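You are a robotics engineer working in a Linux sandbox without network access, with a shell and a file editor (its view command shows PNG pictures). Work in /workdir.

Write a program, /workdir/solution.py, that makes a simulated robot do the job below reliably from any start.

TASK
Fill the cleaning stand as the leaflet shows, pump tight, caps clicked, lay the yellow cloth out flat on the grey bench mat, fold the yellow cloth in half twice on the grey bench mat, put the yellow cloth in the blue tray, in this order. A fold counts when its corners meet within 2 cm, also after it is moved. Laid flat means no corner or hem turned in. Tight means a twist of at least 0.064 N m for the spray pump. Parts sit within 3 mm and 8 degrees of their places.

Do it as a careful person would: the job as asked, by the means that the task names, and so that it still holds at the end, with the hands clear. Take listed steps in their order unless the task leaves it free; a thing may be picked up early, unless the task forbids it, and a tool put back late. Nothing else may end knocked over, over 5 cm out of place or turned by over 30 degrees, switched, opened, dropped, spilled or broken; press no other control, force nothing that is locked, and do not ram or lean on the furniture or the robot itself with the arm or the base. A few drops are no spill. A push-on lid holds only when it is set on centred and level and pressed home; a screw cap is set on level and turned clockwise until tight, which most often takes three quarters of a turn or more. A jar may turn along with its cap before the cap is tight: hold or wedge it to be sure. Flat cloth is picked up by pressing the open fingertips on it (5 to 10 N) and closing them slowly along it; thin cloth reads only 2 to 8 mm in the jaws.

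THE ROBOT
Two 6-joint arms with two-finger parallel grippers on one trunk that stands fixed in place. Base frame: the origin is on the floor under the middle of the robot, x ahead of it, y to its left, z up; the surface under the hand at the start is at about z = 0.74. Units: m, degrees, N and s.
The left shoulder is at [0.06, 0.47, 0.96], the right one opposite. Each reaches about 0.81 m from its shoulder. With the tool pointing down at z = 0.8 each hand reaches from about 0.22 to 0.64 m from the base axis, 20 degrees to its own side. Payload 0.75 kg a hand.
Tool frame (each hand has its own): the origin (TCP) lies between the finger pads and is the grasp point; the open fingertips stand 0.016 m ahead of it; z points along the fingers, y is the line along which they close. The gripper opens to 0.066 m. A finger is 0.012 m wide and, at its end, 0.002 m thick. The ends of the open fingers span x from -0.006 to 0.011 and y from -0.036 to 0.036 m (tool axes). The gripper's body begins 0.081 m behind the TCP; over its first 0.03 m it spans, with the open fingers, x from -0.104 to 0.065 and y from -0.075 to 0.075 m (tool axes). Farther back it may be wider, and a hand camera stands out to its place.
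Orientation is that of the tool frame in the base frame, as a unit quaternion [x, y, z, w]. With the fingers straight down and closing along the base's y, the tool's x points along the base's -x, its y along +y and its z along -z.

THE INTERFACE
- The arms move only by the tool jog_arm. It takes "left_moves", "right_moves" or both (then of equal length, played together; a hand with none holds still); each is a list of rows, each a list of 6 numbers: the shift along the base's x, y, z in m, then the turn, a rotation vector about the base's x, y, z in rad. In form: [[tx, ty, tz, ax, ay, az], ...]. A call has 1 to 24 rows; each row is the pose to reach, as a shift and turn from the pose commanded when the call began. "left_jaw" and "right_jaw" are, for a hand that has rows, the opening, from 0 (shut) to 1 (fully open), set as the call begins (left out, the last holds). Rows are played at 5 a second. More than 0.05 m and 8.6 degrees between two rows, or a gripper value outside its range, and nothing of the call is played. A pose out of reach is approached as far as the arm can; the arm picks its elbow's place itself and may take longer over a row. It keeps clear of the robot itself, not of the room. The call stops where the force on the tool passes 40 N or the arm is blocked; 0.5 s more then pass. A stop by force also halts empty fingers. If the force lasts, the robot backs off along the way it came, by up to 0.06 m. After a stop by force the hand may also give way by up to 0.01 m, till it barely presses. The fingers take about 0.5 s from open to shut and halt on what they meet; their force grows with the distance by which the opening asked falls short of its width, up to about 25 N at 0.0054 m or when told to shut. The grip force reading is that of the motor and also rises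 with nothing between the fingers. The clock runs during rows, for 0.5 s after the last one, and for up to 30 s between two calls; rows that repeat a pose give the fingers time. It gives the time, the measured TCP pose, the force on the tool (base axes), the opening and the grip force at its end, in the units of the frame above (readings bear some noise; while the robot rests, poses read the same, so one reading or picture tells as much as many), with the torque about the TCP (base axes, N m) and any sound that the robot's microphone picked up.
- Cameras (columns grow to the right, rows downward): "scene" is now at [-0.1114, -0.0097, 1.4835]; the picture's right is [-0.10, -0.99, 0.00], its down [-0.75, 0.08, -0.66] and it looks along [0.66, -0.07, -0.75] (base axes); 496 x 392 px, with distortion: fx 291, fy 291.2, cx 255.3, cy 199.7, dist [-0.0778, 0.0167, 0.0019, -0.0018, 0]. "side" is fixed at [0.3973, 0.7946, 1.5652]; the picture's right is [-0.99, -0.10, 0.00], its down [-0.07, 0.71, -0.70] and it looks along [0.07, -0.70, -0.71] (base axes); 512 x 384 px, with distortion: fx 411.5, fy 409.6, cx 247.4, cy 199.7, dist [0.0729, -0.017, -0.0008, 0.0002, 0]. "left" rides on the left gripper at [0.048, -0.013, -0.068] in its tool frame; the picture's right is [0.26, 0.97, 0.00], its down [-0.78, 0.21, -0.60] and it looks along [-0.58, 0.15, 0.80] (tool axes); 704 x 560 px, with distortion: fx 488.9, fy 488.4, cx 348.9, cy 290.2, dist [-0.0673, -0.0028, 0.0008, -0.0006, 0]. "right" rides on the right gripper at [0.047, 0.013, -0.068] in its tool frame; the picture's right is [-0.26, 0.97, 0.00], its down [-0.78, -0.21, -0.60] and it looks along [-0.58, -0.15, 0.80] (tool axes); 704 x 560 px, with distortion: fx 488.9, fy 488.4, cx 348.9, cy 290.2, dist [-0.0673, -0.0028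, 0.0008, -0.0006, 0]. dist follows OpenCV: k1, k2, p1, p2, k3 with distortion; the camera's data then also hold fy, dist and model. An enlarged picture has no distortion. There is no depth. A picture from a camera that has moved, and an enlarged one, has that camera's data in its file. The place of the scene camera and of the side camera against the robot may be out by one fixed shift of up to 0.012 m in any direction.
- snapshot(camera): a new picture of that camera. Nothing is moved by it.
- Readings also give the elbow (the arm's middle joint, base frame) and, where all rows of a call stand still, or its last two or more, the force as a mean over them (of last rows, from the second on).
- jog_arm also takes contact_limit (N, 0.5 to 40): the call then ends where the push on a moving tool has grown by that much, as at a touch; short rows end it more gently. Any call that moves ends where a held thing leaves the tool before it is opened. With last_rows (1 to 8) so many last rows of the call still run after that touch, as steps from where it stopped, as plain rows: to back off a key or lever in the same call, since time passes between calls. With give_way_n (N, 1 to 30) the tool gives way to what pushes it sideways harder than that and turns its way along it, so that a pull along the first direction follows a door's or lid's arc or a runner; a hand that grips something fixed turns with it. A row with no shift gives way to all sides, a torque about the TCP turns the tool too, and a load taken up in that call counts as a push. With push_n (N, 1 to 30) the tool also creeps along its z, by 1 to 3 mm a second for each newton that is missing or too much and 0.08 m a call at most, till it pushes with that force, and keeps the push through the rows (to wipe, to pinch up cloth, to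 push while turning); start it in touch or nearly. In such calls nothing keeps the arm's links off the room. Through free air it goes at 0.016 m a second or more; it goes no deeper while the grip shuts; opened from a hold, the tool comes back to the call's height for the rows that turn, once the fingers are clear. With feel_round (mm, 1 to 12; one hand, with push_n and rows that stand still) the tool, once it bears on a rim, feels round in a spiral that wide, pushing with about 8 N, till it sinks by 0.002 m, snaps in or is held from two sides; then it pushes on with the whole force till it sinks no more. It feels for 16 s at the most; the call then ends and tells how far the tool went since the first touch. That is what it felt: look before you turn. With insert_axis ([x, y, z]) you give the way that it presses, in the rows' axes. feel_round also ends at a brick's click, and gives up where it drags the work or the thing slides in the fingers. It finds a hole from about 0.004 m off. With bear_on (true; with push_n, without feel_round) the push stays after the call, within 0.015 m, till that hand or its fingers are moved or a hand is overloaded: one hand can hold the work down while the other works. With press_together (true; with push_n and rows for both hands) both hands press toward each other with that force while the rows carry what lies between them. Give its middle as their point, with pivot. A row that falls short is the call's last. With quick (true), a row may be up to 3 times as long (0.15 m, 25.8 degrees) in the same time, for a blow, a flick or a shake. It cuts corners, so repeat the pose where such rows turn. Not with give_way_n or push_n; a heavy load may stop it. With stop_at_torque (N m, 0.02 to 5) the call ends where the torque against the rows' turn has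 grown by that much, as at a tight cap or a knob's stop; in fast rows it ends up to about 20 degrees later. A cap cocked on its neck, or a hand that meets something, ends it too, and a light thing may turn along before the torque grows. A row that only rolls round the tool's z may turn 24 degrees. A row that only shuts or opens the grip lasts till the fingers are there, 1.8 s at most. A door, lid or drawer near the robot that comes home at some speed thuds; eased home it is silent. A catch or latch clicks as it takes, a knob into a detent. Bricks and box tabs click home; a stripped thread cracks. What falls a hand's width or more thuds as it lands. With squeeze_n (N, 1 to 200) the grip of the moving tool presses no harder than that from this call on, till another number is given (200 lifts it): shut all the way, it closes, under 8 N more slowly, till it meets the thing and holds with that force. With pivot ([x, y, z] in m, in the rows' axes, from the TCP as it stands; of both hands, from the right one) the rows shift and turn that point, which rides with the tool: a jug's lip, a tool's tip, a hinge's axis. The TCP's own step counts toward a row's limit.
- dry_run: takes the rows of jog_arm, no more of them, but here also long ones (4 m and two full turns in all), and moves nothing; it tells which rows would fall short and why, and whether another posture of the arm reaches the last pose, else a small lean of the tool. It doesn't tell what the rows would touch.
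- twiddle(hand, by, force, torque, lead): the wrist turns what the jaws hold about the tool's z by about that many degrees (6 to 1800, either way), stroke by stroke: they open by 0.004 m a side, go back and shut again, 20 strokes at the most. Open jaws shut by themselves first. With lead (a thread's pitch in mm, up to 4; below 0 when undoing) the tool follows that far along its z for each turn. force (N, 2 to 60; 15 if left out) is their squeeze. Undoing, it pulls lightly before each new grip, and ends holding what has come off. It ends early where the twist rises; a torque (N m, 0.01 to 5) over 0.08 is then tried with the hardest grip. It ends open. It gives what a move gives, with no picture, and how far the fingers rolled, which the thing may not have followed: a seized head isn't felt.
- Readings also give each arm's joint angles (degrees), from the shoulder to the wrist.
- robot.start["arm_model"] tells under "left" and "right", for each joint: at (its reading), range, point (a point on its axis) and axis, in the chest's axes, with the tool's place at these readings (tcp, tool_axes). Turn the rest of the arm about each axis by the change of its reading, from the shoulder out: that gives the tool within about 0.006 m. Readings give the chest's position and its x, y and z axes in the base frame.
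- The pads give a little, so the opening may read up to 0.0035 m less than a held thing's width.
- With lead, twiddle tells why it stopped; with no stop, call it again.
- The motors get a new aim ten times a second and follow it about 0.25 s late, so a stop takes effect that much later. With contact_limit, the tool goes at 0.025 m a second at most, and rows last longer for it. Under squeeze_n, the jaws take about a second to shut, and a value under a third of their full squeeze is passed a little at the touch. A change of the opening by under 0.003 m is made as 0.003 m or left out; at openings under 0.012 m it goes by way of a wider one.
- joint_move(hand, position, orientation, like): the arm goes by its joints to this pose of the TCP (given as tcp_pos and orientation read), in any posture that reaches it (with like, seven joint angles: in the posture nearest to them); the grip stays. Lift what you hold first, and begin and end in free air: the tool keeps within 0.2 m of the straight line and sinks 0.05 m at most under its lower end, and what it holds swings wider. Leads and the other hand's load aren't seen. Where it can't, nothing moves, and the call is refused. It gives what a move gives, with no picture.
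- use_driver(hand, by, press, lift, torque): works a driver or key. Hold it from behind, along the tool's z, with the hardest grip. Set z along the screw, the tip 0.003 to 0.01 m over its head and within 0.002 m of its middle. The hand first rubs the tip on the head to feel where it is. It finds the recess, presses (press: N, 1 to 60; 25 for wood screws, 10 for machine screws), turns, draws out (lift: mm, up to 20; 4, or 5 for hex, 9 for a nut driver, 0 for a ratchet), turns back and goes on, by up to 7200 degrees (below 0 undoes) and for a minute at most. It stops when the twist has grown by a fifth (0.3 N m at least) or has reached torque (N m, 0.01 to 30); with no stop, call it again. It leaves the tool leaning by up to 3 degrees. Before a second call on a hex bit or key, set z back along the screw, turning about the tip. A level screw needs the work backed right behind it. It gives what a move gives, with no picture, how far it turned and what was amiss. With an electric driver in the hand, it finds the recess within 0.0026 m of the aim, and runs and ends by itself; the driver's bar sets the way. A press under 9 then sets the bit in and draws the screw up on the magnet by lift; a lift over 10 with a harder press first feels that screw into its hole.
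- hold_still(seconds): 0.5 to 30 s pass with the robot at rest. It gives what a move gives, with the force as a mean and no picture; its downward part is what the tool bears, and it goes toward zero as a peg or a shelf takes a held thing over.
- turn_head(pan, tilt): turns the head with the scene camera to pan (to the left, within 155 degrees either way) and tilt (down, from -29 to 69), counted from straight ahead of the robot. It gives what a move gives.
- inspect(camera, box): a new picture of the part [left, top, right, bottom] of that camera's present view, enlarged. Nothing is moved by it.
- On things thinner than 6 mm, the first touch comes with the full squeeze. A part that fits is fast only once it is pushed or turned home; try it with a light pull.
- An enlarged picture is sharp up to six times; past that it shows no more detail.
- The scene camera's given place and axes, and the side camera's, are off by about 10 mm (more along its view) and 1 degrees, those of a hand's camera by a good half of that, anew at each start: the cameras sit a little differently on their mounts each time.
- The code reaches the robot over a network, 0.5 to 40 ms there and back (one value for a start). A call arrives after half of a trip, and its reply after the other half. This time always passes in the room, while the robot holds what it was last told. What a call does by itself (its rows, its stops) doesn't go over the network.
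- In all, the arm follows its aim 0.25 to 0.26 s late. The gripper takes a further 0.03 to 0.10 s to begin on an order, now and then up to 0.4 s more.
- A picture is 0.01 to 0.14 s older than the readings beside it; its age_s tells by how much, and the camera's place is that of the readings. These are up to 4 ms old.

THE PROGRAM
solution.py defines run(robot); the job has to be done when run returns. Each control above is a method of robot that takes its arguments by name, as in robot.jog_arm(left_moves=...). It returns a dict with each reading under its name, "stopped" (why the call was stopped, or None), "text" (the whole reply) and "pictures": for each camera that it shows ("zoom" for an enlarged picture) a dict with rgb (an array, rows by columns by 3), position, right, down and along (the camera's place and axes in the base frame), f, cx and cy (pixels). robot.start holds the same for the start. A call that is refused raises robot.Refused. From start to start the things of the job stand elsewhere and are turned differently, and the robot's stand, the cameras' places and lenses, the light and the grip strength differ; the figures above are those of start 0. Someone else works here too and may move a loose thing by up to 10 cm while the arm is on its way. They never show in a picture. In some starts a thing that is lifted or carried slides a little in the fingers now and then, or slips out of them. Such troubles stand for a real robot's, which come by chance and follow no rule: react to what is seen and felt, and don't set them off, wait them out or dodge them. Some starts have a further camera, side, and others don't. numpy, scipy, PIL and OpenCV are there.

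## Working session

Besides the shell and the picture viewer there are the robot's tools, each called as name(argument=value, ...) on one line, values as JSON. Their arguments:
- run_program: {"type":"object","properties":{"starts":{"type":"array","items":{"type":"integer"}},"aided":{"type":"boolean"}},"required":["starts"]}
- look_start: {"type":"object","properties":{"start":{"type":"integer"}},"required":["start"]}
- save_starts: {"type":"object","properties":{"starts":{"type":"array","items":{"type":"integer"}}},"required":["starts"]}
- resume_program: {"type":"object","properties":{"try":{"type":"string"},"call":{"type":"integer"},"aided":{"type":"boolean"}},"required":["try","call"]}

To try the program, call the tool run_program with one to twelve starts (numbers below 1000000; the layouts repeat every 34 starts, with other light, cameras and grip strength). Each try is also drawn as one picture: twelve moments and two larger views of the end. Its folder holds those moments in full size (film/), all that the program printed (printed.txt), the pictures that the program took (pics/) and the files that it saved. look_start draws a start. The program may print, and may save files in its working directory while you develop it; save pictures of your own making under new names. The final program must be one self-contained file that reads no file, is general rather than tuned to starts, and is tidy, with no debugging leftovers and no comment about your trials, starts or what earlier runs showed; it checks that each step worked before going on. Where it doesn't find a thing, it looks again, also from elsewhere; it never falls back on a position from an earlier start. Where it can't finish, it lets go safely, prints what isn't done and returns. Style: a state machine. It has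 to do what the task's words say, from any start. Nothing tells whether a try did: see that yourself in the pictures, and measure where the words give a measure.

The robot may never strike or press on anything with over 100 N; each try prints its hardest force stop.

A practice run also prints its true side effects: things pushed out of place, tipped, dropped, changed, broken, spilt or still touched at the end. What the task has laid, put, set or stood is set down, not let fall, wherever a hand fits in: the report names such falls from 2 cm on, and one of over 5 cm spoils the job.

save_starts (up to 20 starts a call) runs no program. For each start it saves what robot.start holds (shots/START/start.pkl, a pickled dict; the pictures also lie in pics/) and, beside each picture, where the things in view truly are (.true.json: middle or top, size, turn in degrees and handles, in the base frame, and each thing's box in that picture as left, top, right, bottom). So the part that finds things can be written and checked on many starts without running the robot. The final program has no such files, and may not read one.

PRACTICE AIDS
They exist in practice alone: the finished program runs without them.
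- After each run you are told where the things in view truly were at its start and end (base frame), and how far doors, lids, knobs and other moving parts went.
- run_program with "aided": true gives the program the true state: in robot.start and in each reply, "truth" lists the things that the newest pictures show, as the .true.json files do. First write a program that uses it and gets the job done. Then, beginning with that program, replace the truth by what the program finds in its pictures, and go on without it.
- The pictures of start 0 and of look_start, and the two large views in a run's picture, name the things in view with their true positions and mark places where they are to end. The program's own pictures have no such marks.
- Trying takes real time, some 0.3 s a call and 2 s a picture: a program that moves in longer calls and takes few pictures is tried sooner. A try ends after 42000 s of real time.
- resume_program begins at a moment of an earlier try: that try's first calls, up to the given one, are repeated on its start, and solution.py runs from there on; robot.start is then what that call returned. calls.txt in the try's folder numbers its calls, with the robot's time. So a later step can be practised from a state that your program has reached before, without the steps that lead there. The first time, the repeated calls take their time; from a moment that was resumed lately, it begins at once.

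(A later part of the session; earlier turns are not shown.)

```bash
cd /workdir; cat parts/p80_outline.py; grep -n "^class View" -A62 parts/p*.py | cut -d- -f3- | head -90
```

```text
# ---------------------------------------------------------------- seeing the cloth

CLOTH_SIDE, LAYER = 0.30, 0.004
HEM_FOOT, LAYER_RISE = 0.002, 0.0058  # the height of the lowest hem's lower edge, and what each layer adds to the top
OUTLINE_STEP = 0.002
NEAT_PILE = {2: (0.0076, 0.0156), 4: (0.022, 0.027)}  # how high so many layers look from the side if their hems are flush


def yellow_pixels(view):
    """The pixels that have the cloth's colour, or the paler one of its sheen."""
    redness, blueness, bright = np.moveaxis(tones(view), -1, 0)
    hue = (redness > -0.15) & (redness < 0.075 - 0.25 * blueness)
    sheen = cv2.erode((hue & (blueness < -0.2) & (bright > -0.4)).astype(np.uint8), np.ones((3, 3)))
    return cv2.morphologyEx(sheen | hue & (blueness < -0.4) & (bright > -1.8), cv2.MORPH_OPEN, np.ones((3, 3)))


def largest_patch(mask):
    count, labels, stats, _ = cv2.connectedComponentsWithStats(mask)
    if count < 2 or stats[1:, cv2.CC_STAT_AREA].max() < 300:
        raise Trouble("the cloth is not in sight")
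    return labels == 1 + stats[1:, cv2.CC_STAT_AREA].argmax()


def cloth_mask(view):
    return ndimage.binary_fill_holes(largest_patch(yellow_pixels(view)))


class Corner:
    """A corner of the cloth's outline: where it is, the ways along its two edges, and how like a sewn corner it is."""

    def __init__(self, points, shown, index):
        self.index, self.place = index, points[index]
        near, far = (points.take(index + np.array([steps, -steps]), 0, mode="wrap") for steps in (5, 22))
        self.edges = unit(far - near)
        self.inward = unit(np.cross(UP, self.edges[0] - self.edges[1]))
        tip_angle, angle = angle_between(*(near - self.place)), angle_between(*(far - self.place))
        self.quality = ramp(tip_angle, 140 * DEG, 100 * DEG) * ramp(angle, 135 * DEG, 100 * DEG)
        self.sharpness = ramp(angle, 80 * DEG, 50 * DEG)
        self.quality *= shown.take(index + np.arange(-10, 11), mode="wrap").all()


class Outline:
    """The cloth's outline, anticlockwise, as one picture shows it if the cloth lies so many layers high."""

    def __init__(self, view, layers=1):
        self.view, self.mask = view, cloth_mask(view)
        contours = cv2.findContours(self.mask.astype(np.uint8), cv2.RETR_EXTERNAL, cv2.CHAIN_APPROX_NONE)[0]
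        pixels = ndimage.gaussian_filter1d(max(contours, key=len)[:, 0].astype(float), 1.2, 0, mode="wrap")
        foot = view.on_level(pixels, TABLE + HEM_FOOT)
        pixels, foot = (own[::int(np.sign(area_of(foot)))] for own in (pixels, foot))
        slope = (outward_normals(foot, 6) * (foot - view.pose.p)).sum(1) / (view.pose.p[2] - TABLE)
        points = view.on_level(pixels, TABLE + HEM_FOOT + ramp(slope, -0.1, 0.1) * (layers * LAYER_RISE - HEM_FOOT))
        run = np.r_[0, np.cumsum(length(np.diff(points[:, :2], axis=0)))]
        self.points = np.array([np.interp(np.arange(0, run[-1], OUTLINE_STEP), run, axis) for axis in points.T]).T
        pixels, clear = view.project(self.points), ndimage.distance_transform_cdt(~view.hidden)
        off_robot = view.pick(clear, pixels) * view.pixel_size(self.points) > 0.003
        self.shown = view.shows(pixels, 3) & (off_robot | ~view.hidden.any())
        self.points[:, 2] = TABLE + layers * LAYER
        self.layers, self.area, self.normals = layers, area_of(self.points), outward_normals(self.points, 3)
        bend = sum(self.bends(steps) for steps in (4, 8, 14)) / 3
        peaks = np.flatnonzero((bend == ndimage.maximum_filter1d(bend, 25, mode="wrap")) & (bend > 35 * DEG))
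        self.corners = [Corner(self.points, self.shown, index) for index in peaks]

    def bends(self, steps):
        """How far the outline turns left at each point, taken over so many steps either way."""
        before, after = self.points - np.roll(self.points, steps, 0), np.roll(self.points, -steps, 0) - self.points
        return np.arctan2(np.cross(before, after)[:, 2], (before * after).sum(1))

    def run_between(self, first, second):
        """The length of the outline from one corner on to the other."""
        return (second.index - first.index) % len(self.points) * OUTLINE_STEP

    def quad(self):
        """The four outermost points: near left, near right, far right, far left."""
        skew = cv2.minAreaRect(self.points[:, :2].astype(np.float32))[2]
        skew = ((skew + 45) % 90 - 45) * DEG
        return np.array([self.points[(self.points @ heading(skew + way * DEG)).argmax()] for way in (135, 225, 315, 45)])

    def hem_offset(self, corner, outward, along, reach, extent):
        """How far outside a corner its outermost hem runs, and how far along that way it first shows; or None."""
        off, run = (self.points - corner) @ outward, (self.points - corner) @ along
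        on_hem = self.shown & (self.normals @ outward > 0.85) & (np.abs(off) < reach) & (-reach < run) & (run < extent)
        first = run[on_hem].min(initial=extent)
        on_hem &= run < first + 0.01 + 0.01 * self.layers
        return (np.quantile(off[on_hem], 0.8), max(first, 0)) if on_hem.sum() >= 4 else None

    def length_from(self, corner, way, aside):
        """How far from a corner the opposite edge lies, a little to that side; or None."""
        run, off = (self.points - corner) @ way, (self.points - corner) @ aside
        on_edge = self.shown & (self.normals @ way > 0.7) & (np.abs(off - 0.035) < 0.025) & (run > 0.1)
        return np.median(run[on_edge]) if on_edge.sum() >= 3 else None

    def height_on_ray(self, eye, point):
        """Where the ray from another eye to a point of the table first meets this picture's cloth, from below; or None."""
        ray = point + np.outer(np.arange(0, 0.07, 0.002), (eye - point) / (eye - point)[2])
        pixels = self.view.project(ray)
        meets = self.view.pick(self.mask, pixels) & self.view.shows(pixels)
        return ray[meets.argmax()] if meets.any() else None


def corner_near(outlines, place, inward, reach, least_quality=0.15):
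    """Where the outlines have a corner that opens that way, within reach of the place; or None."""
    found = [corner.place for outline in outlines for corner in outline.corners
             if corner.quality > least_quality and length(corner.place - place) < reach and corner.inward @ inward > 0.8]
    return np.mean(found, 0) if found else None


def square_corners(outlines, guesses, inwards, reach, extent):
    """Square corners where most outlines show their hems, and how many hems do; a pair of corners keeps its distance."""
    own, along = np.eye(len(guesses)), unit(guesses[-1] - guesses[0])[:2]
    ties = np.r_[np.kron(0.01 * own, np.eye(2)), np.kron(np.diff(own, axis=0), [0.4 * along, 0.08 * along[::-1] * [1, -1]])]
    corners, hems = guesses, []
    for span in (reach, min(reach, 0.012)):
        hems = []
        for k, outline, side in itertools.product(range(len(own)), outlines, (-1, 1)):
            outward, way = rot_z(side * 135 * DEG) @ inwards[k], rot_z(side * 45 * DEG) @ inwards[k]
            hem = outline.hem_offset(corners[k], outward, way, span, extent + span - 0.012)
            if hem:
                hems.append(np.r_[np.kron(own[k], outward[:2]), hem[0]] / (1 + hem[1] / 0.02))
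        rows = np.array([*np.pad(ties, [(0, 0), (0, 1)]), *hems])
        shifts = least_squares(lambda x: rows @ np.r_[x, -1] / MM, np.zeros(2 * len(own)), loss="soft_l1", f_scale=1.5).x
        corners = corners + np.pad(shifts.reshape(-1, 2), [(0, 0), (0, 1)])
    return corners, len(hems)


def hem_gap(view, corner, way, layers):
    """How far apart the layers' corners lie, by a picture from the side; way leads along the hems to that corner.

    Each hem shows as a dark band that ends at its corner. A top layer that lies to one side makes the pile look too high
    or too low.
    """
    step = 0.0005
    run, rise = np.arange(-0.052, 0.025, step), np.arange(-0.012, 0.06, step)
    pixels = view.project(at_height(corner, TABLE) + run[:, None, None] * way + rise[:, None] * UP)
    cloth, light = largest_patch(view.pick(yellow_pixels(view), pixels)), sample(tones(view)[..., 2], pixels)
    level, upright = (ndimage.uniform_filter1d(np.roll(light, -2, axis) - np.roll(light, 2, axis), 3, 1 - axis)
                      for axis in (1, 0))
    edges = level * np.roll(cloth, 2, 1) * ((np.abs(upright) < 1.45 * level) | (run < -0.05)[:, None])
    start = view.shows(pixels)[:, rise < 0.035].all(1).argmax()
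    top = follow_edge(edges[start:, 2:-2], np.sum(rise < 0.045))
    if not top:
        return np.inf
    foot = np.where(cloth.any(1), cloth.argmax(1), len(rise))
    lowest_end = start + np.argmax(foot[start + 4:] - foot[start:-4] > 5) + 3
    farthest = np.flatnonzero(cloth[:, :max(top[-1], foot[start] + 40)].any(1))[-1]
    along = (farthest - min(start + len(top), lowest_end)) * step + 0.001
    pile = (min(top) + 2 - foot[max(lowest_end - 16, start)]) * step
    note("  hems", (farthest - start - len(top)) * step * 1e3, (farthest - lowest_end) * step * 1e3, pile * 1e3)
    return np.hypot(along, 2 * (pile - np.clip(pile, *NEAT_PILE[layers])))


def follow_edge(edges, highest):
    """The heights, column by column, of the highest edge that begins in the first columns, as far as it stays strong."""
    first = edges[:6, :highest].mean(0)
    peaks = np.flatnonzero((first > 0.13) & (first == ndimage.maximum_filter1d(first, 7)))
    heights, strengths = list(peaks[-1:]), list(first[peaks[-1:]])
    for column in edges[1:] if heights else []:
        height = np.clip(heights[-1], 1, len(column) - 2)
        height += column[height - 1:height + 2].argmax() - 1
        if column[height] < max(0.06, 0.4 * np.median(strengths[-20:])):
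            break
        heights.append(height)
        strengths.append(column[height])
    while len(heights) > 1 and heights[-1] < heights[-2]:
        heights.pop()
    return heights


def sides_of(quad):
    """The lengths of the near, right, far and left side."""
    return length(np.roll(quad, -1, 0) - quad)


def area_of(points):
    """The area inside a closed line; below zero where it runs clockwise."""
    return np.cross(points, np.roll(points, -1, 0))[:, 2].sum() / 2


def outward_normals(points, steps):
    return unit(np.cross(np.roll(points, -steps, 0) - np.roll(points, steps, 0), UP))
parts/p00_base.py:145:class View:
    """A picture with the camera that took it: its lens, its pose, and the reading that this is based on."""

    def __init__(self, picture, camera, basis, pose):
        self.rgb, self.camera, self.basis, self.pose = picture["rgb"], camera, basis, pose
        self.postures, self.greys = {}, {}
        self.focal = np.array([picture["f"], picture.get("fy", picture["f"])], float)
        self.centre = np.array([picture["cx"], picture["cy"]], float)
        self.dist = np.array(picture.get("dist", np.zeros(5)), float)
        self.size = np.array(self.rgb.shape[1::-1])
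        self.hidden = np.zeros(self.rgb.shape[:2], bool)
        self.cache = {}

    def project(self, points):
        local = self.pose.local(points)
        flat = local[..., :2] / np.maximum(local[..., 2:], 1e-5)
        if self.dist.any():
            k1, k2, p1, p2, k3 = self.dist
            near = np.clip(flat, -1.1, 1.1)
            x, y = near[..., 0], near[..., 1]
            r2 = x * x + y * y
            gain = r2 * (k1 + r2 * (k2 + r2 * k3))
            flat = flat + np.stack([x * gain + 2 * p1 * x * y + p2 * (r2 + 2 * x * x),
                                    y * gain + 2 * p2 * x * y + p1 * (r2 + 2 * y * y)], -1)
        return flat * self.focal + self.centre

    def undistort(self, pixels):
        flat = (np.asarray(pixels, float) - self.centre) / self.focal
        if not self.dist.any() or not flat.size:
            return flat
        return cv2.undistortPointsIter(flat.reshape(-1, 1, 2), np.eye(3), self.dist, None, None,
                                       (3, 12, 1e-7)).reshape(flat.shape)

    def rays(self, pixels):
        flat = self.undistort(pixels)
        return unit(np.concatenate([flat, np.ones_like(flat[..., :1])], -1) @ self.pose.R.T)

    def on_level(self, pixels, z):
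        """Where the rays through these pixels meet the height z."""
        rays = self.rays(pixels)
        return self.pose.p + rays * ((z - self.pose.p[2]) / np.minimum(rays[..., 2], -0.15))[..., None]

    def shows(self, pixels, margin=0):
        """Which pixels lie in the picture and are not hidden by the robot."""
        inside = ((pixels >= margin) & (pixels <= self.size - 1 - margin)).all(-1)
        return inside & ~self.pick(self.hidden, pixels)

    def pick(self, image, pixels):
        at = np.clip(np.rint(pixels), 0, self.size - 1).astype(int)
        return image[at[..., 1], at[..., 0]]

    def pixel_size(self, point):
        return length(point - self.pose.p) / self.focal[0]


def sample(image, pixels):
    """The image's values at an array (rows, columns, 2) of places between pixels."""
    at = np.ascontiguousarray(pixels, np.float32)
    return cv2.remap(image, at, None, cv2.INTER_LINEAR, borderMode=cv2.BORDER_REPLICATE)


def given_pose(picture):
    u, _, v = np.linalg.svd(np.c_[picture["right"], picture["down"], picture["along"]])
```

```bash
cd /workdir/dev; cat mk.py; echo ----; cat e20.py; echo ----; cat dv.py | head -60; echo ----; cat e9.py | head -120; sed -n 366,383p ../parts/p85_cloth.py
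```

```text
"""mk.py exp.py -> solution.py = parts + experiment (which defines exp(robot))"""
import sys,build
src=build.source().replace('def run(robot)','def run_job(robot)')
src+='\n\nimport sys,traceback,pickle,time\nsys.path.insert(0,"/workdir/dev")\nfrom harness import Tap\ncv2.setNumThreads(1)\n'+open(sys.argv[1]).read()+'''
def run(robot):
    global note,TAP
    TAP=Tap(robot); note=TAP.note
    try: exp(TAP)
    except Exception: note(traceback.format_exc())
    TAP.end()
'''
open('/workdir/solution.py','w').write(src); compile(src,'solution.py','exec')
----
exec(open('/workdir/dev/e_common.py').read())
exec(open('/workdir/dev/e_probe.py').read())
def exp(robot):
    global JOB
    JOB=Job(robot)
    may=JOB.may_try; JOB.may_try=lambda a,n=None: may(a,n) and TAP.t<dict(unfold=1150,fold=1550,stow=1600).get(a,1450)
    JOB.run()
----
"""offline helpers: views from a run's log"""
import build,pickle,cv2,numpy as np
from harness import read_log
from mont import mont
sol=build.load(); globals().update({k:v for k,v in sol.__dict__.items() if not k.startswith('__')})
class Run:
    def __init__(s,name,cal=None):
        s.dir='/workdir/runs/'+name; s.L=read_log(s.dir); s.cal=Calibration(); v=pickle.load(open(cal or s.dir+'/cal.pkl','rb')); s.cal.values=v[:30]; s.cal.rise=v[30:].sum()
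        s.q=[]; q={}; s.T=[]; T={}; s.w=[]; w={}
        for n,e in s.L:
            for h in HANDS:
                if h+'_tcp_pos' in e: q[h]=read_joints(h,e); w[h]=e[h+'_grip_width']
            for t in e.get('truth',[]): T[t['name']]=t
            s.q.append(dict(q)); s.T.append(dict(T)); s.w.append(dict(w))
    def tool(s,n,h): return s.cal.tool_pose(h,s.q[n][h])
    def view(s,n):
        e=s.L[n][1]; cam=e['args']['camera']; p=dict(list(e['pics'].values())[0]); p['rgb']=np.ascontiguousarray(cv2.imread(s.dir+'/img/%04d.png'%n)[...,::-1])
        bs=given_pose(p) if cam=='scene' else s.q[n][cam]; return View(p,cam,bs,s.cal.camera_pose(cam,bs))
    def greys(s):
        if not hasattr(s,'_g'):
            s._g={}; b=Bench(type('C',(),dict(greys={}))); V=[masked(s,n) for n in s.shots()[:13]]
            if len(V)==13 and s.L[0][0]=='joint_move' or len(V)==13 and s.shots()[0]<6: b.learn_greys(V[:1]); b.learn_greys(V[3:]); s._g=b.cell.greys
        return s._g
    def shots(s): return [n for n,(name,e) in enumerate(s.L) if name in('snapshot','inspect')]
def draw(im,v,pts,col=(0,0,255),closed=False,k=1):
    cv2.polylines(im,[np.rint(((v.project(np.asarray(pts))+0.5)*k-0.5)*16).astype(np.int32)],closed,col,1,cv2.LINE_AA,4)
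def bgr(v,k=1,g=1):
    im=np.ascontiguousarray((255*(v.rgb[...,::-1]/255)**g).astype(np.uint8)); return im if k==1 else cv2.resize(im,None,fx=k,fy=k,interpolation=cv2.INTER_CUBIC)
def masked(R,n):
    v=R.view(n); P=[]
    for h in HANDS:
        p=arm_pieces(h,R.q[n][h]+R.cal.offsets(h),R.w[n][h]); P+=p[:6] if h==v.camera else p
    hide_pieces(v,[p-UP*R.cal.rise for p in P]); v.greys=R.greys(); return v
def dots(im,v,th,col=(0,0,255),k=1,others=()):
    for p in (v.project(th.edges(v,others)[0])+0.5)*k-0.5: cv2.circle(im,tuple(np.rint(p*16).astype(int)),10,col,-1,cv2.LINE_AA,4)

def shape_of(n): return PARTS[n].shape if n in PARTS else FIXTURES[n][0] if n in FIXTURES else POST if n=='post' else LEAFLET
def restored(f):
    b=Bench(None); d=pickle.load(open(f,'rb')); b.things={n:Thing(shape_of(n),Pose(*v)) for n,v in d['things'].items()}; b.mounted=d['mounted']; b.mat=d['mat']; b.heap=d['heap']; return b
----
exec(open('/workdir/dev/e_common.py').read())
exec(open('/workdir/dev/e_probe.py').read())
def exp(robot):
    global JOB
    JOB=Job(robot)
    may=JOB.may_try; JOB.may_try=lambda a,n=None: may(a,n) and (TAP.t<650 or a in('fold','stow') and TAP.t<800)
    JOB.run()
    def plan_hang(self, place, *pair):
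        """Both hands lift a corner each, and bring them side by side over the work place."""
        turning, along = turning_to_square(*pair), unit(pair[0].place - pair[1].place)
        pinches = {}
        for hand, corner in zip(HANDS, pair):
            hem = corner.edges[np.argmax(corner.edges @ along * -SIDE[hand])]
            inward = np.cross(hem, UP) * np.sign(np.cross(hem, UP) @ corner.inward)
            pinches[hand] = Pinch(corner.place + (corner.inward @ hem) * hem * BESIDE * 1.4, inward, BITE)
        self.plan_pinches(pinches, 90, {hand: (place + LEFT * SIDE[hand] * 0.135, turning) for hand in HANDS})
        start, gap = (pinches["left"].spot + pinches["right"].spot) / 2, length(pinches["left"].spot - pinches["right"].spot)
        waypoints = []
        for share, z in ((0, 0.12), (0.3, 0.2), (0.65, 0.27), (1, HANGING + 0.055)):
            middle, half = start + (place + AHEAD * 0.15 - start) * share + UP * z, (gap - max(gap - 0.19, 0) * share) / 2
            tips = {hand: middle + rot_z(turning * share) @ along * SIDE[hand] * half for hand in HANDS}
            waypoints.append(self.posed(pinches, tips, turning * share))
        self.plan_lay_away(pinches, place, half, turning)
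        return pinches, waypoints
```

```bash
cd /workdir/dev; grep -n "^def tones" -A14 ../parts/p*.py | cut -d- -f3-; cat > /tmp/x2.py <<'E'
from dv import *
import glob,re,json,os,sys
sol.note=lambda *a:None
def load(f):
    p=json.load(open(f[:-3]+'json')); p['rgb']=np.ascontiguousarray(cv2.imread(f)[...,::-1]); b=given_pose(p); return View(p,'scene',b,b)
out=[]
for d in sorted(glob.glob('/workdir/runs/046_start*')):
    names=set(os.listdir(d+'/pics'))
    for f in sorted(glob.glob(d+'/pics/*_scene.png'),key=lambda f:int(re.findall(r'(\d+)_scene',f)[0])):
        n=int(re.findall(r'(\d+)_scene',f)[0]); z='%03d_zoom.png'%(n+1)
        if z not in names or n<60: continue
        if '588' in d and n>600: continue
        judge='%03d_zoom.png'%(n+2) in names
        v=load(d+'/pics/'+z)
        try: o=Outline(v,4)
        except Exception as e: continue
        out.append(dict(name=d[-3:]+':%d'%n,file=d+'/pics/'+z,judge=judge,f4=folds_shown(o),f2=folds_shown(Outline(v,2)),f1=folds_shown(Outline(v,1)),mid=o.points.mean(0),pts=o.points))
pickle.dump(out,open('/tmp/j046.pkl','wb')); print(len(out),sum(o['f4']==2 for o in out))
E
time PYTHONPATH=.:$PYTHONPATH timeout 500 python3 /tmp/x2.py 2>&1 | tail
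```

```text
../parts/p60_see.py:28:def tones(view):
    """Redness, blueness and brightness of each pixel, as logarithms against the grey mat."""
    if "tones" not in view.cache:
        rgb = cv2.GaussianBlur((view.rgb * (128 / view.greys.get(view.camera, 128))).astype(np.float32), (0, 0), 0.8)
        seen = bench_colours(view, rgb)
        seen = seen[(seen.mean(1) > 70) & (np.ptp(seen, axis=1) < 0.22 * seen.mean(1))]
        mat = np.median(seen, 0) if len(seen) > 20 else np.full(3, 128, np.float32)
        red, green, blue = cv2.split(np.log(rgb / mat + 0.04))
        view.cache["tones"] = np.dstack([red - green, blue - green, np.maximum(np.maximum(red, green), blue)])
    return view.cache["tones"]


def likeness(tone, colour):
    """How well, from 0 to 1, these tones match that colour."""
    redness, blueness, bright = np.moveaxis(tone, -1, 0)
194 58
real	0m9.341s
user	0m9.162s
sys	0m0.565s
```

```bash
cd /workdir/dev; cat > /tmp/x3.py <<'E'
exec(open('/tmp/x2.py').read().split('out=[]')[0])
from t_ev import events,spread
def top(o):
    quad=o.quad(); s=np.linspace(0.2,0.8,96)[:,None]
    near,far=quad[0]+(quad[1]-quad[0])*s,quad[3]+(quad[2]-quad[3])*s
    px=o.view.project(near+(far-near)*s[:,None]); L=sample(tones(o.view)[...,2],px)
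    g=ndimage.gaussian_gradient_magnitude(L,1.5)
    return np.quantile(g,0.99),np.quantile(g,0.97),sample(bgr(o.view),px),g
S=[]
for j in pickle.load(open('/tmp/j046.pkl','rb')):
    if j['f4']==2 and j['judge']: S.append((j['name'],Outline(load(j['file']),4)))
for run in ('028','036','043'):
    for d in sorted(glob.glob(f'/workdir/runs/{run}_start*')):
        R=None
        for e in events(d):
            if e['tag']=='judge' and e.get('folds')==2:
                R=R or Run(d.split('/')[-1]); n=max(k for k in R.shots() if k<=e['n'] and R.L[k][0]=='inspect')
                try: o=Outline(R.view(n),4)
                except Exception: continue
                if folds_shown(o)==2: S.append((d[-12:].replace('_start',':').split('/')[-1]+':%d s%.0f'%(n,spread(e['C'])),o))
M=sorted([(*top(o),n,o) for n,o in S],key=lambda m:-m[0])
print(len(M)); print(' '.join('%.3f/%.3f'%m[:2] for m in M))
ims=[]
for m in M[:24]:
    im=cv2.resize(bgr(m[5].view),(250,200),interpolation=cv2.INTER_AREA); cv2.putText(im,'%s %.3f'%(m[4],m[0]),(2,12),0,0.42,(0,0,255),1); ims.append(im)
cv2.imwrite('/tmp/m.png',np.vstack([np.hstack(ims[i:i+6]) for i in range(0,24,6)]))
E
time PYTHONPATH=.:$PYTHONPATH timeout 500 python3 /tmp/x3.py 2>&1 | tail
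```

```text
111
0.200/0.158 0.042/0.032 0.014/0.011 0.010/0.008 0.009/0.008 0.009/0.007 0.009/0.008 0.009/0.008 0.009/0.008 0.009/0.008 0.009/0.008 0.009/0.008 0.009/0.008 0.009/0.008 0.009/0.007 0.009/0.008 0.009/0.008 0.009/0.008 0.009/0.008 0.009/0.008 0.009/0.007 0.009/0.007 0.009/0.007 0.009/0.007 0.009/0.007 0.009/0.007 0.008/0.007 0.008/0.007 0.008/0.007 0.008/0.007 0.008/0.007 0.008/0.007 0.008/0.007 0.008/0.007 0.008/0.007 0.008/0.007 0.008/0.007 0.008/0.007 0.008/0.007 0.008/0.007 0.008/0.007 0.008/0.007 0.008/0.007 0.008/0.007 0.008/0.007 0.008/0.007 0.008/0.007 0.008/0.007 0.008/0.007 0.008/0.007 0.008/0.007 0.008/0.007 0.008/0.007 0.008/0.007 0.008/0.007 0.008/0.007 0.008/0.007 0.008/0.007 0.008/0.007 0.008/0.007 0.008/0.007 0.008/0.007 0.008/0.007 0.008/0.007 0.008/0.007 0.008/0.007 0.008/0.007 0.008/0.007 0.008/0.007 0.008/0.007 0.008/0.007 0.008/0.007 0.008/0.007 0.008/0.007 0.008/0.006 0.008/0.007 0.008/0.006 0.008/0.007 0.008/0.006 0.008/0.007 0.008/0.006 0.007/0.006 0.007/0.007 0.007/0.006 0.007/0.006 0.007/0.006 0.007/0.006 0.007/0.006 0.007/0.007 0.007/0.006 0.007/0.006 0.007/0.006 0.007/0.006 0.007/0.006 0.007/0.006 0.007/0.006 0.007/0.006 0.007/0.006 0.007/0.006 0.007/0.006 0.007/0.006 0.007/0.006 0.007/0.006 0.007/0.006 0.007/0.006 0.007/0.006 0.007/0.006 0.007/0.006 0.007/0.006 0.007/0.006 0.007/0.006
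real	0m11.935s
user	0m11.361s
sys	0m0.752s
```

View /tmp/m.png

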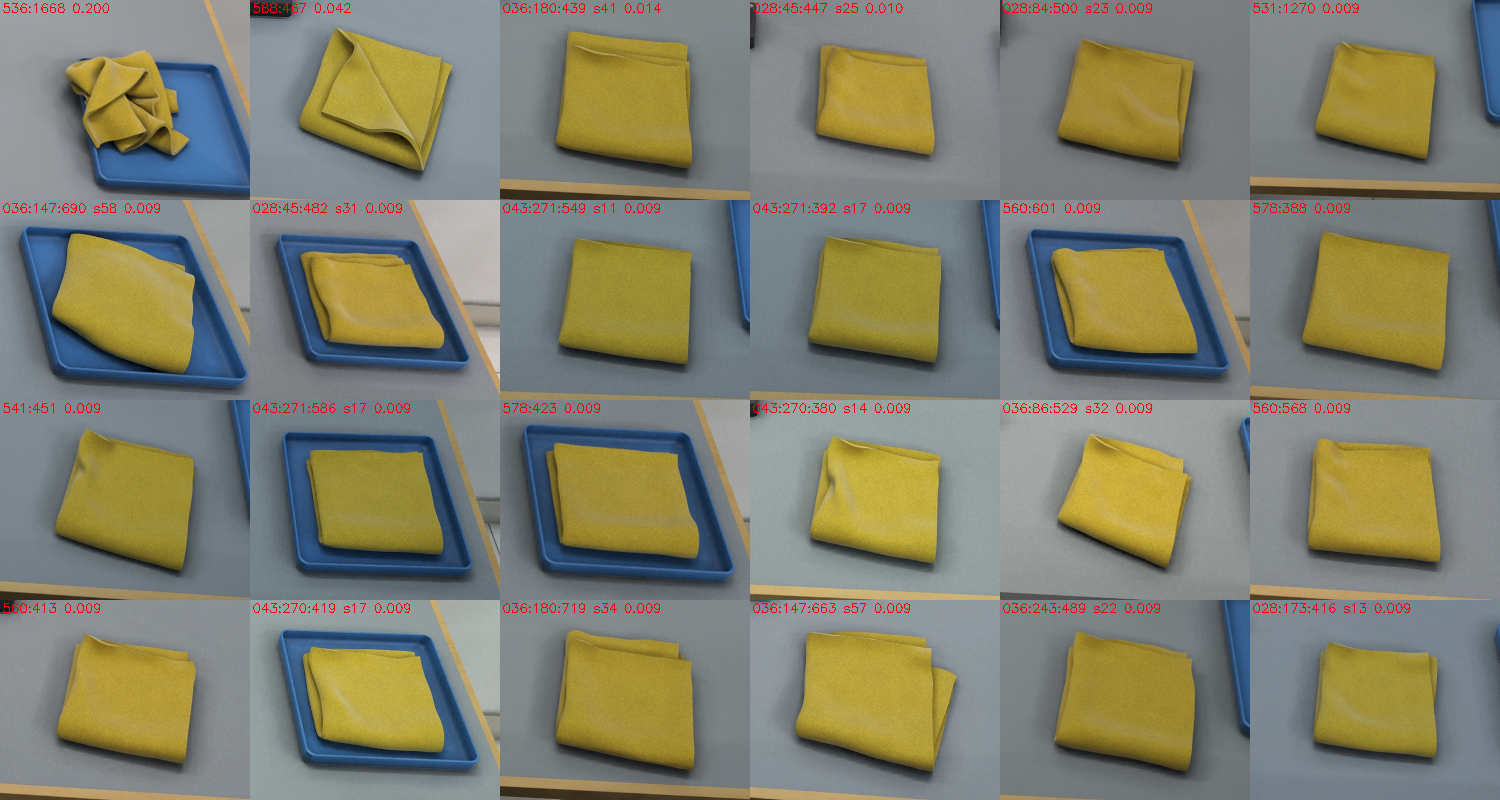

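```bash
cd /workdir/dev; cat > /tmp/x4.py <<'E'
exec(open('/tmp/x3.py').read().split('S=[]')[0])
J=pickle.load(open('/tmp/j046.pkl','rb'))
print('strips',' '.join('%s %.3f'%(j['name'],m) for m,j in sorted([(top(Outline(load(j['file']),2))[0],j) for j in J if j['judge'] and j['f2']==1],key=lambda x:-x[0])[:8]),sum(j['judge'] and j['f2']==1 for j in J))
tray={'531':(.445,-.282),'533':(.445,-.282),'536':(.445,-.382),'537':(.445,-.332),'541':(.445,-.382),'545':(.445,-.282),'560':(.495,-.382),'574':(.495,-.382),'578':(.495,-.332),'588':(.445,-.482)}
ims=[]
for k,j in enumerate(J):
    t=np.array(tray[j['name'][:3]]); share=(np.abs(j['pts'][:,:2]-t).max(1)<0.105).mean()
    if j['judge'] and j['f4']!=2 and share>0.05:
        print(j['name'],'share %.2f'%share,'mid',((j['mid'][:2]-t)*1e3).round())
        for q in (j,J[k+1]):
            im=cv2.resize(cv2.imread(q['file']),(250,200),interpolation=cv2.INTER_AREA); cv2.putText(im,'%s %.2f'%(q['name'],share),(2,12),0,0.42,(0,0,255),1); ims.append(im)
while len(ims)%6: ims.append(ims[0]*0)
cv2.imwrite('/tmp/m.png',np.vstack([np.hstack(ims[i:i+6]) for i in range(0,len(ims),6)]))
E
time PYTHONPATH=.:$PYTHONPATH timeout 500 python3 /tmp/x4.py 2>&1 | tail -30; grep -n "^TRAIL" ../parts/p85_cloth.py; cat e_common.py; cat e_probe.py
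```

```text
strips 578:353 0.008 560:375 0.007 537:379 0.007 560:530 0.007 541:414 0.007 588:428 0.007 531:485 0.007 574:355 0.007 28
536:419 share 0.12 mid [ 78. 250.]
536:450 share 0.10 mid [ 77. 246.]
536:1370 share 0.07 mid [-44. 273.]
574:269 share 0.11 mid [ 58. 202.]
588:503 share 0.83 mid [-25.  24.]
243:TRAIL = np.array([[0.15, 0, 0.42], [0.24, -0.12, 0.4], [0.18, -0.05, 0.27], [0.035, 0.125, 0.014]])
import os
S=int(os.getcwd().split('start')[-1])
def rep(c,h,tag='',goal=None):
    a=c.arms[h]; m=(goal or a.pose).offset_to(a.pose)
    note(tag,'p',a.pose.p*1e3,'err',m[:3]*1e3,m[3:]/DEG,'lag',(a.aim-a.q)/DEG,'F',TAP.last.get(h+'_contact_force'),'T',TAP.last.get(h+'_wrist_torque'),'w',a.width)
def begin(robot):
    c=Cell(robot); b=Bench(c)
    for h in HANDS: c.anchor(h,PARKED[h])
    b.survey(); v=c.calibration.values
    note('cal',v[:6]/DEG,v[6:9]/MM,v[12:18]/DEG,v[18:21]/MM,v[24:27]/MM,v[27:]/DEG)
    pickle.dump(v,open('cal.pkl','wb')); save(b)
    for n,t in b.things.items():
        if n in robot.truth and n in PARTS: note('found',n,(t.point(t.shape.height/2)-robot.truth[n]['centre'])*1e3)
    note('missing',set(PARTS)-set(b.things))
    return c,b
def save(b):
    os.makedirs('state',exist_ok=True)
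    pickle.dump(dict(things={n:(t.pose.p,t.pose.R) for n,t in b.things.items()},mounted=b.mounted,mat=b.mat,heap=b.heap,cal=b.cell.calibration.values),open('state/%04d.pkl'%TAP.n,'wb'))
def shape_of(n): return PARTS[n].shape if n in PARTS else FIXTURES[n][0] if n in FIXTURES else POST if n=='post' else LEAFLET
def restore(b,f):
    d=pickle.load(open(f,'rb')); b.things={n:Thing(shape_of(n),Pose(*v)) for n,v in d['things'].items()}; b.mounted=d['mounted']; b.mat=d['mat']; b.heap=d['heap']
    if b.cell: b.cell.calibration.values[:]=d['cal']
def tru(n):
    t=TAP.truth.get(n); return t and (t['centre'],t['tilt'],t['yaw'],t['foot_top_z'])
def cloth_truth(tag):
    t=TAP.truth.get('yellow cloth')
    if not t: return
    C=np.array(t['own_corners']); D=length(C[:,None]-C[None])
    note('  TRUE',tag,'open',t['lies_open'],'top',t['top_z'],(C*1e3).ravel().round().astype(int),'d01 12 23 30 02 13',(D[[0,1,2,3,0,1],[1,2,3,0,2,3]]*1e3).round().astype(int))
def probe(tag,name=None):
    c,b=JOB.cell,JOB.bench
    if tag=='survey':
        v=np.r_[c.calibration.values,c.calibration.rise]; note('  rise',v[30]*1e3); pickle.dump(v,open('cal.pkl','wb')); save(b)
        note('  found',[(n[-6:],((t.point(t.shape.height/2)-TAP.truth[n]['centre'])*1e3).round(1).tolist()) for n,t in b.things.items() if n in TAP.truth and n in PARTS],'missing',set(PARTS)-set(b.things))
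    elif tag=='error':
        if not isinstance(name,Trouble): note('BUG',traceback.format_exc()[-600:])
    elif tag=='twist':
        T=TAP.last['left_wrist_torque']; a=c.arms['left']; lag=(a.aim-a.q)[5]/DEG
        c.view('scene',b.things['spray bottle'].point(0.06),0.07); p,bo=TAP.truth.get('spray pump'),TAP.truth.get('spray bottle')
        if p and bo: note('  TRUE twist Tz',T[2],'lag %.2f'%lag,'pump',p['yaw'],'bottle',bo['yaw'],'rel',(p['yaw']-bo['yaw']+180)%360-180,'z',p['centre'][2],bo['centre'][2],'tilt',p['tilt'],bo['tilt'])
    elif tag=='mounted':
        save(b)
        if TAP.truth: note('  TRUE',name,tru(name),tru(MOUNTS[name][0]))
    else:
        F=JOB.folder; ev=dict(tag=tag,n=TAP.n,folds=JOB.folds_made,tips={h:(F.tip(h).p,F.tip(h).R) for h in HANDS},w={h:a.width for h,a in c.arms.items()})
        if tag=='folded': ev.update(ends=name[1],flap={h:(p.flap,p.beside) for h,p in name[0].items()})
        elif name is not None: ev['data']=np.array(name)
        if tag=='judge': save(b)
        elif tag=='released':
            for h in HANDS:
                if length(c.arms[h].pose.p-PARKED[h].p)>0.05: c.view(h)
        elif tag in ('folded','stack up','stack down','hang') and TAP.truth:
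            tips=[a.pose.p for h,a in c.arms.items() if h in F.holding]
            pts=np.array(tips+[np.array(p) for p in TAP.truth['yellow cloth']['own_corners']]+[at_height(p,TABLE) for p in tips])
            c.view('scene',pts,0.05)
        t=TAP.truth.get('yellow cloth') if TAP.truth else None
        if t: ev['C']=np.array(t['own_corners'])
        if tag in ('judge','laid','hang','stack up','stack down'): cloth_truth(tag)
        pickle.dump(ev,open('events.pkl','ab'))
real	0m1.667s
user	0m1.650s
sys	0m0.213s
```

View /tmp/m.png

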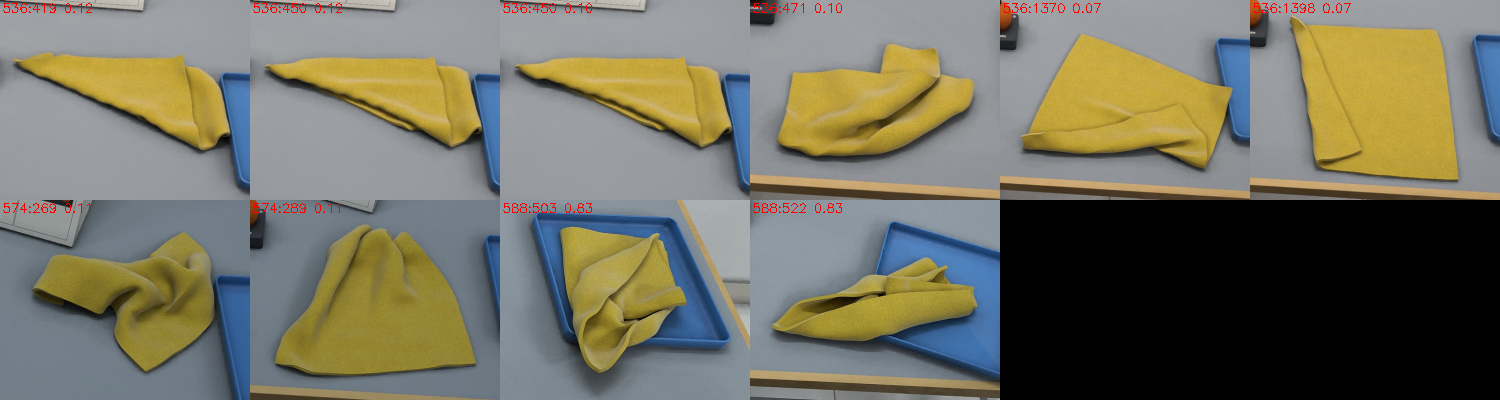

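```bash
cd /workdir/dev; cat > /tmp/ed1.py <<'E'
from ed import sub
sub('p80','''    def hem_offset(self, corner''','''    def is_plain(self):
        """Whether the middle of a neatly shaped cloth is free of hems and creases."""
        quad, shares = self.quad(), np.linspace(0.2, 0.8, 96)[:, None]
        near, far = quad[0] + (quad[1] - quad[0]) * shares, quad[3] + (quad[2] - quad[3]) * shares
        light = sample(tones(self.view)[..., 2], self.view.project(near + (far - near) * shares[:, None]))
        return np.quantile(ndimage.gaussian_gradient_magnitude(light, 1.5), 0.99) < 0.022

    def hem_offset(self, corner''')
sub('p90','''        folds, gap = self.folds_made, np.inf if self.folder.corner_lost else self.folder.corner_gap(self.outline)
''','''        whole = self.outline.is_plain() and not self.folder.corner_lost
        folds, gap = self.folds_made, self.folder.corner_gap(self.outline) if whole else np.inf
''')
sub('p90','''        in_tray = np.abs(self.bench.things["tray"].pose.local(self.outline.points)[:, :2]).max() < 0.107
''','''        in_tray = self.folder.over_tray(self.outline).all()
''')
sub('p85','''    def is_spent(self, corner):''','''    def over_tray(self, outline):
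        """Which points of the outline lie within the tray's rim."""
        return np.abs(self.bench.things["tray"].pose.local(outline.points)[:, :2]).max(1) < 0.107

    def is_spent(self, corner):''')
sub('p85','''        A cloth that stays small, however often it is hung up, is stuck in itself.
''','''        A cloth that stays small, however often it is hung up, is stuck in itself; one in the tray must not be dragged either.
''')
sub('p85','''        stuck = self.vain_hangs >= (2 if area < 0.62 else 6)
''','''        stuck = self.vain_hangs >= (2 if area < 0.62 else 6) or self.over_tray(outline).mean() > 0.4
''')
E
PYTHONPATH=.:$PYTHONPATH python3 /tmp/ed1.py; diff -r ../parts ../parts_046 | grep -c '^[<>]'; grep -n "^class " ../parts/p85_cloth.py; grep -ln "restore(" e*.py; sed -n 1,60p ../parts/p40_arm.py | grep -n "start" ; grep -n "robot.start\|\.start\[" ../parts/*.py; grep -n "def survey" -A40 ../parts/p65_bench.py; cat harness.py
```

```text
20
35:class Pinch:
65:class Holder(Mover):
258:class Spreader(Holder):
473:class Folder(Spreader):
e_common.py
e_res.py
7:def straight(hand, start, end, step):
9:    move = start.offset_to(end)
11:        halfway = forward(hand, (inverse(hand, start) + inverse(hand, end)) / 2).R
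13:                       key=lambda way: length(rotvec_of(turn(way / 2) @ start.R @ halfway.T)))
14:    return [Pose(start.p + move[:3] * s, turn(move[3:] * s) @ start.R) for s in eased(move, step)]
17:def by_joints(hand, start, end, step):
19:    first, last = inverse(hand, start), inverse(hand, end)
20:    move = np.r_[start.offset_to(end)[:3], (last - first)[3:] * 1.2]
35:    steps = np.array([start.offset_to(end) for start, end in zip(poses, poses[1:])])
../parts/p40_arm.py:96:        self.arms = {hand: Arm(hand, self.calibration, robot.start) for hand in HANDS}
../parts/p40_arm.py:97:        self.lens = dict(robot.start["pictures"])
23:    def survey(self):
24-        """Look round the stand with all cameras, calibrate them, and find everything."""
25-        cell = self.cell
26-        cell.call("turn_head", pan=3, tilt=50)
27-        wide = cell.view("scene")
28-        self.learn_greys([wide])
29-        guess = search(*FIXTURES["stand"], [wide], find_mat([wide]))[2]
30-        if not guess:
31-            raise Trouble("the stand is not in sight")
32-        stand = at_height(guess.pose.p, TABLE + 0.03)
33-        views = [cell.view("scene", stand + [-0.1, 0, 0], 0.27), cell.view("scene", stand + [0.1, -0.04, 0.08], 0.22)]
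34-        views += self.look_round(stand)
35-        self.learn_greys(views[2:])
36-        support = cell.calibration.solve(views)
37-        if any(sum(count >= 12 for view, count in zip(views, support) if view.camera == camera) < least
38-               for camera, least in (("scene", 1), ("left", 3), ("right", 3))):
39-            raise Trouble("the cameras do not see enough of the same features")
40-        wide.pose = cell.calibration.camera_pose("scene", wide.basis)
41-        for view in views + [wide]:
42-            cell.hide_arms(view)
43-        self.mat = find_mat([wide])
44-        self.things = {"leaflet": find_leaflet(cell.calibration.landmarks, at_height(stand, TABLE), self.mat, wide)}
45-        views += self.overview()
46-        for name in list(FIXTURES) + list(PARTS):
47-            if not self.locate(name, views) and name in ("stand", "tray"):
48-                raise Trouble(f"the {name} is not in sight")
49-        self.level()
50-
51-    def learn_greys(self, views):
52-        """Note the colour cast and brightness of the cameras that took these pictures."""
53-        for camera in {view.camera for view in views}:
54-            seen = np.concatenate([bench_colours(view, view.rgb) for view in views if view.camera == camera])
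55-            green = seen[:, 1:2].clip(10)
56-            self.cell.greys[camera] = np.median(seen / green, 0).clip(0.1) * np.median(green)
57-
58-    def level(self):
59-        """Correct all heights so that the upright things stand on the bench."""
60-        rise = np.median([thing.pose.p[2] - TABLE for name, thing in self.things.items()
61-                          if name not in ("leaflet", "post", "dust brush") and thing.pose.R[2, 2] > 0.9])
62-        self.cell.calibration.rise += rise
63-        for thing in self.things.values():
"""Dev wrapper: logs calls and notes; used as solution.py's helper."""
import pickle,time,re,os,sys,traceback
import numpy as np
np.set_printoptions(precision=2,suppress=True,linewidth=220)
class Tap:
    def __init__(s,robot):
        s.r=robot; s.Refused=robot.Refused; s.start=robot.start; s.n=0; s.t=0; s.f=open('log.pkl','wb'); s.txt=open('notes.txt','w'); s.truth={}; s.t0=time.time(); s.npic=0; s.tag=''
        s.keep('start',{},robot.start)
    def keep(s,name,k,r):
        for t in r.get('truth',[]): s.truth[t['name']]=t
        s.t=r.get('t',s.t); s.last=r
        e={a:b for a,b in r.items() if a!='pictures'}; e['pics']={c:{a:b for a,b in p.items() if a!='rgb'} for c,p in r['pictures'].items()}; e['n']=s.n; e['args']=k
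        if name!='start':
            import cv2
            for c,p in r['pictures'].items():
                os.makedirs('img',exist_ok=True); cv2.imwrite('img/%04d.png'%s.n,p['rgb'][...,::-1],[cv2.IMWRITE_PNG_COMPRESSION,1])
        pickle.dump((name,e),s.f); s.f.flush()
        extra=[l for l in r.get('text','').split('\n') if not re.match(r"(t:|left[_ ]|right[_ ]|chest |head pan|taken|[\d.]+ times|truth)",l) and l.strip()]
        if name!='start' and (extra or r.get('stopped')): s.note('  <',name,r.get('stopped') or '','|',' / '.join(extra)[:300])
    def __getattr__(s,name):
        def f(**k):
            try: r=getattr(s.r,name)(**k)
            except s.Refused as e: s.note('  < REFUSED',name,e); raise
            s.n+=1; s.keep(name,k,r); return r
        return f
    def note(s,*w): print('[%d %.0fs]'%(s.n,s.t),*w,file=s.txt,flush=True)
    def end(s): s.note('END wall %.0f cpu %.0f'%(time.time()-s.t0,time.process_time()))
def read_log(run):
    f=open(run+'/log.pkl','rb'); L=[]
    while True:
        try: L.append(pickle.load(f))
        except Exception: return L
```

```bash
cd /workdir/dev; cat e_res.py; sed -n 40,135p ../parts/p40_arm.py; sed -n 63,92p ../parts/p65_bench.py; sed -n 473,480p ../parts/p85_cloth.py; ls ../runs/046_start588/pics | grep -E "^00[0-9]_"
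```

```text
exec(open('/workdir/dev/e_common.py').read())
exec(open('/workdir/dev/e_probe.py').read())
def resumed(robot,run,n):
    global JOB
    pics={c:robot.snapshot(camera=c) for c in ('left','right','scene')}
    robot.start=dict(robot.hold_still(seconds=0.5),pictures={c:r['pictures'][c] for c,r in pics.items()})
    JOB=J=Job(robot); d='/workdir/runs/'+run; v=pickle.load(open(d+'/cal.pkl','rb')); pickle.dump(v,open('cal.pkl','wb'))
    restore(J.bench,d+'/state/%04d.pkl'%n); J.cell.calibration.rise=v[30:].sum()
    for h in HANDS: J.cell.anchor(h,PARKED[h])
    return J
def stack(tag,F,order=None):
    C=np.array(TAP.truth['yellow cloth']['own_corners']); o=np.argsort(C[:,2]) if order is None else order
    A=np.array([F.open_sides[1],F.open_sides[0]])*1e3; tip=F.tip('right').p
    print(tag,'B',(C[o[0]]*1e3).round(),'TIO-B',((C[o[1:]]-C[o[0]])@A.T).round().ravel(),'z',(C[o,2]*1e3-740).round(),'max %.0f'%(length((C[:,None]-C[None])[...,:2]).max()*1e3),'tip-B',((tip-C[o[0]])@A.T).round(),'%.0f'%(tip[2]*1e3-740))
    return o
    """One arm: where it truly is, and how far its soft, rubbing joints have to be led."""

    def __init__(self, hand, calibration, reply):
        self.hand = hand
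        self.calibration = calibration
        self.read(reply)
        self.aim = self.q.copy()
        self.lean = np.zeros(6)
        self.anchored = False

    def read(self, reply):
        self.q = read_joints(self.hand, reply)
        self.width = reply[self.hand + "_grip_width"]
        self.force = np.array(reply[self.hand + "_contact_force"])
        self.torque = np.array(reply[self.hand + "_wrist_torque"])

    @property
    def pose(self):
        return self.calibration.tool_pose(self.hand, self.q)

    def give(self, q):
        """How far each joint sags under its aim, and the half width of its friction band."""
        _, wrist, tool, axes = chain(self.hand, q)
        lever = (length((wrist - SHOULDER[self.hand])[:2]) + length((tool.p - SHOULDER[self.hand])[:2])) / 2
        hanging = -np.cross(axes[3:5], tool.p - wrist)[:, 2]
        sag = np.array([0, 3.0 * lever - 0.15, 0.4, 1.7 * hanging[0], 1.7 * hanging[1] - 0.05, 0])
        band = np.array([0.2, 0.45 + 1.6 * lever, 0.5, 0.35, 0.3, 0.3])
        return sag * DEG, band * DEG

    def aims_along(self, poses):
        """Joint aims that lead the true tool through the poses."""
        aims, place = [], self.q.copy()
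        for pose in poses:
            q = self.calibration.joints_for(self.hand, pose)
            sag, band = self.give(q)
            moves = np.abs(q - place) > 0.25 * DEG
            self.lean = np.where(moves, np.sign(q - place), self.lean * [0.5, 1, 0.8, 0.5, 0.5, 0.5])
            place = np.where(moves, q, place)
            aims.append(q - sag + self.lean * band)
        return aims

    def resting(self):
        """The aims that keep the arm where it is, with no load on the joints' friction."""
        return self.q - self.give(self.q)[0]

    def pushing(self, force):
        """The change of the joints' aims that makes a blocked tool push with that force."""
        return COMPLIANCE * (force @ jacobian(self.hand, self.q)[:3])


class Cell:
    """The robot with both arms and its cameras."""

    def __init__(self, robot):
        self.robot = robot
        self.calibration = Calibration()
        self.arms = {hand: Arm(hand, self.calibration, robot.start) for hand in HANDS}
        self.lens = dict(robot.start["pictures"])
        self.greys = {}  # how each camera shows the grey mat
        self.heard = ""

    def call(self, control, **arguments):
        try:
            reply = getattr(self.robot, control)(**arguments)
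        except self.robot.Refused as refusal:
            raise Trouble(f"{control} was refused: {refusal}") from refusal
        for arm in self.arms.values():
            if arm.hand + "_tcp_pos" in reply:
                arm.read(reply)
        self.heard += reply["text"]
        return reply

    def anchor(self, hand, pose):
        """Go there by the joints, through free air; afterwards the commanded pose is known."""
        arm = self.arms[hand]
        aim = arm.aims_along([pose])[-1]
        commanded = forward(hand, aim)
        self.call("joint_move", hand=hand, position=commanded.p.tolist(), like=readings_of(hand, aim).tolist(),
                  orientation=Rotation.from_matrix(commanded.R).as_quat().tolist())
        arm.aim, arm.anchored = aim, True

    def play(self, aims, jaws=None, **options):
        """Send joint aims, a list for each hand, as rows; returns why the robot stopped, if it did."""
        rows = {hand: [self.arms[hand].aim] for hand in aims}
        for k in range(max(len(own) for own in aims.values())):
            for parts in itertools.count(1):
                legs = {hand: np.linspace(rows[hand][-1], own[min(k, len(own) - 1)], parts + 1) for hand, own in aims.items()}
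                if all(fits_rows(hand, leg) for hand, leg in legs.items()):
                    break
            for hand, leg in legs.items():
                rows[hand] += list(leg[1:])
        pending = {hand: own[1:] for hand, own in rows.items()}
        stopped = None
        while any(pending.values()) and not stopped:
            arguments = dict(options)
            for hand in aims:
        for thing in self.things.values():
            thing.pose = thing.pose.shifted(-UP * rise)

    def look_round(self, target):
        """Pictures of a place from both hands' cameras, taken from all sides."""
        cell, views, ahead = self.cell, [], np.clip(target[0], 0.47, 0.62)
        for spots in zip(*VIEWPOINTS.values()):
            cell.move_both({hand: looking_at(hand, [ahead + x, y, z], yaw * DEG, target + [0.02, 0, 0.02])
                            for hand, (x, y, z, yaw) in zip(VIEWPOINTS, spots)}, 0.045, dict.fromkeys(HANDS, JAW_SPAN))
            views += [cell.view(hand) for hand in HANDS]
        cell.move_both(PARKED, 0.045)
        return views

    def mat_point(self, ahead, right):
        """The point of the mat that far from its near left corner."""
        cells = CELLS[self.mat]
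        return np.array([cells[:, 0].min() + ahead, cells[:, 1].max() - right, TABLE])

    def overview(self):
        """Enlarged pictures of the whole mat; they also tell where the cloth lies."""
        views = [self.cell.view("scene", self.mat_point(0.21, right), 0.2) for right in (0.14, 0.44, 0.72)]
        self.mark_cloth(views)
        return views

    def mark_cloth(self, views):
        cloth = ndimage.binary_opening(votes(views, CELLS, 8, 0, "yellow") > 0.4)
        self.heap = np.minimum(0.006 * cloth + ndimage.distance_transform_edt(cloth) * CELL, 0.055)

    def open_cells(self, but, margin):
        """The cells on the mat and within a margin round it on which no other thing is known to stand."""
class Folder(Spreader):
    """Folds the flat cloth corner to corner, and lays the folded cloth in the tray."""

    def __init__(self, bench):
        super().__init__(bench)
        self.open_sides, self.corner_lost = [-LEFT, AHEAD], False

    def near_pinches(self, quad, layers, ends=None):
000_left.json
000_left.png
000_right.json
000_right.png
000_scene.json
000_scene.png
000_side.json
000_side.png
005_scene.json
005_scene.png
006_zoom.json
006_zoom.png
007_zoom.json
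007_zoom.png
009_left.json
009_left.png
```

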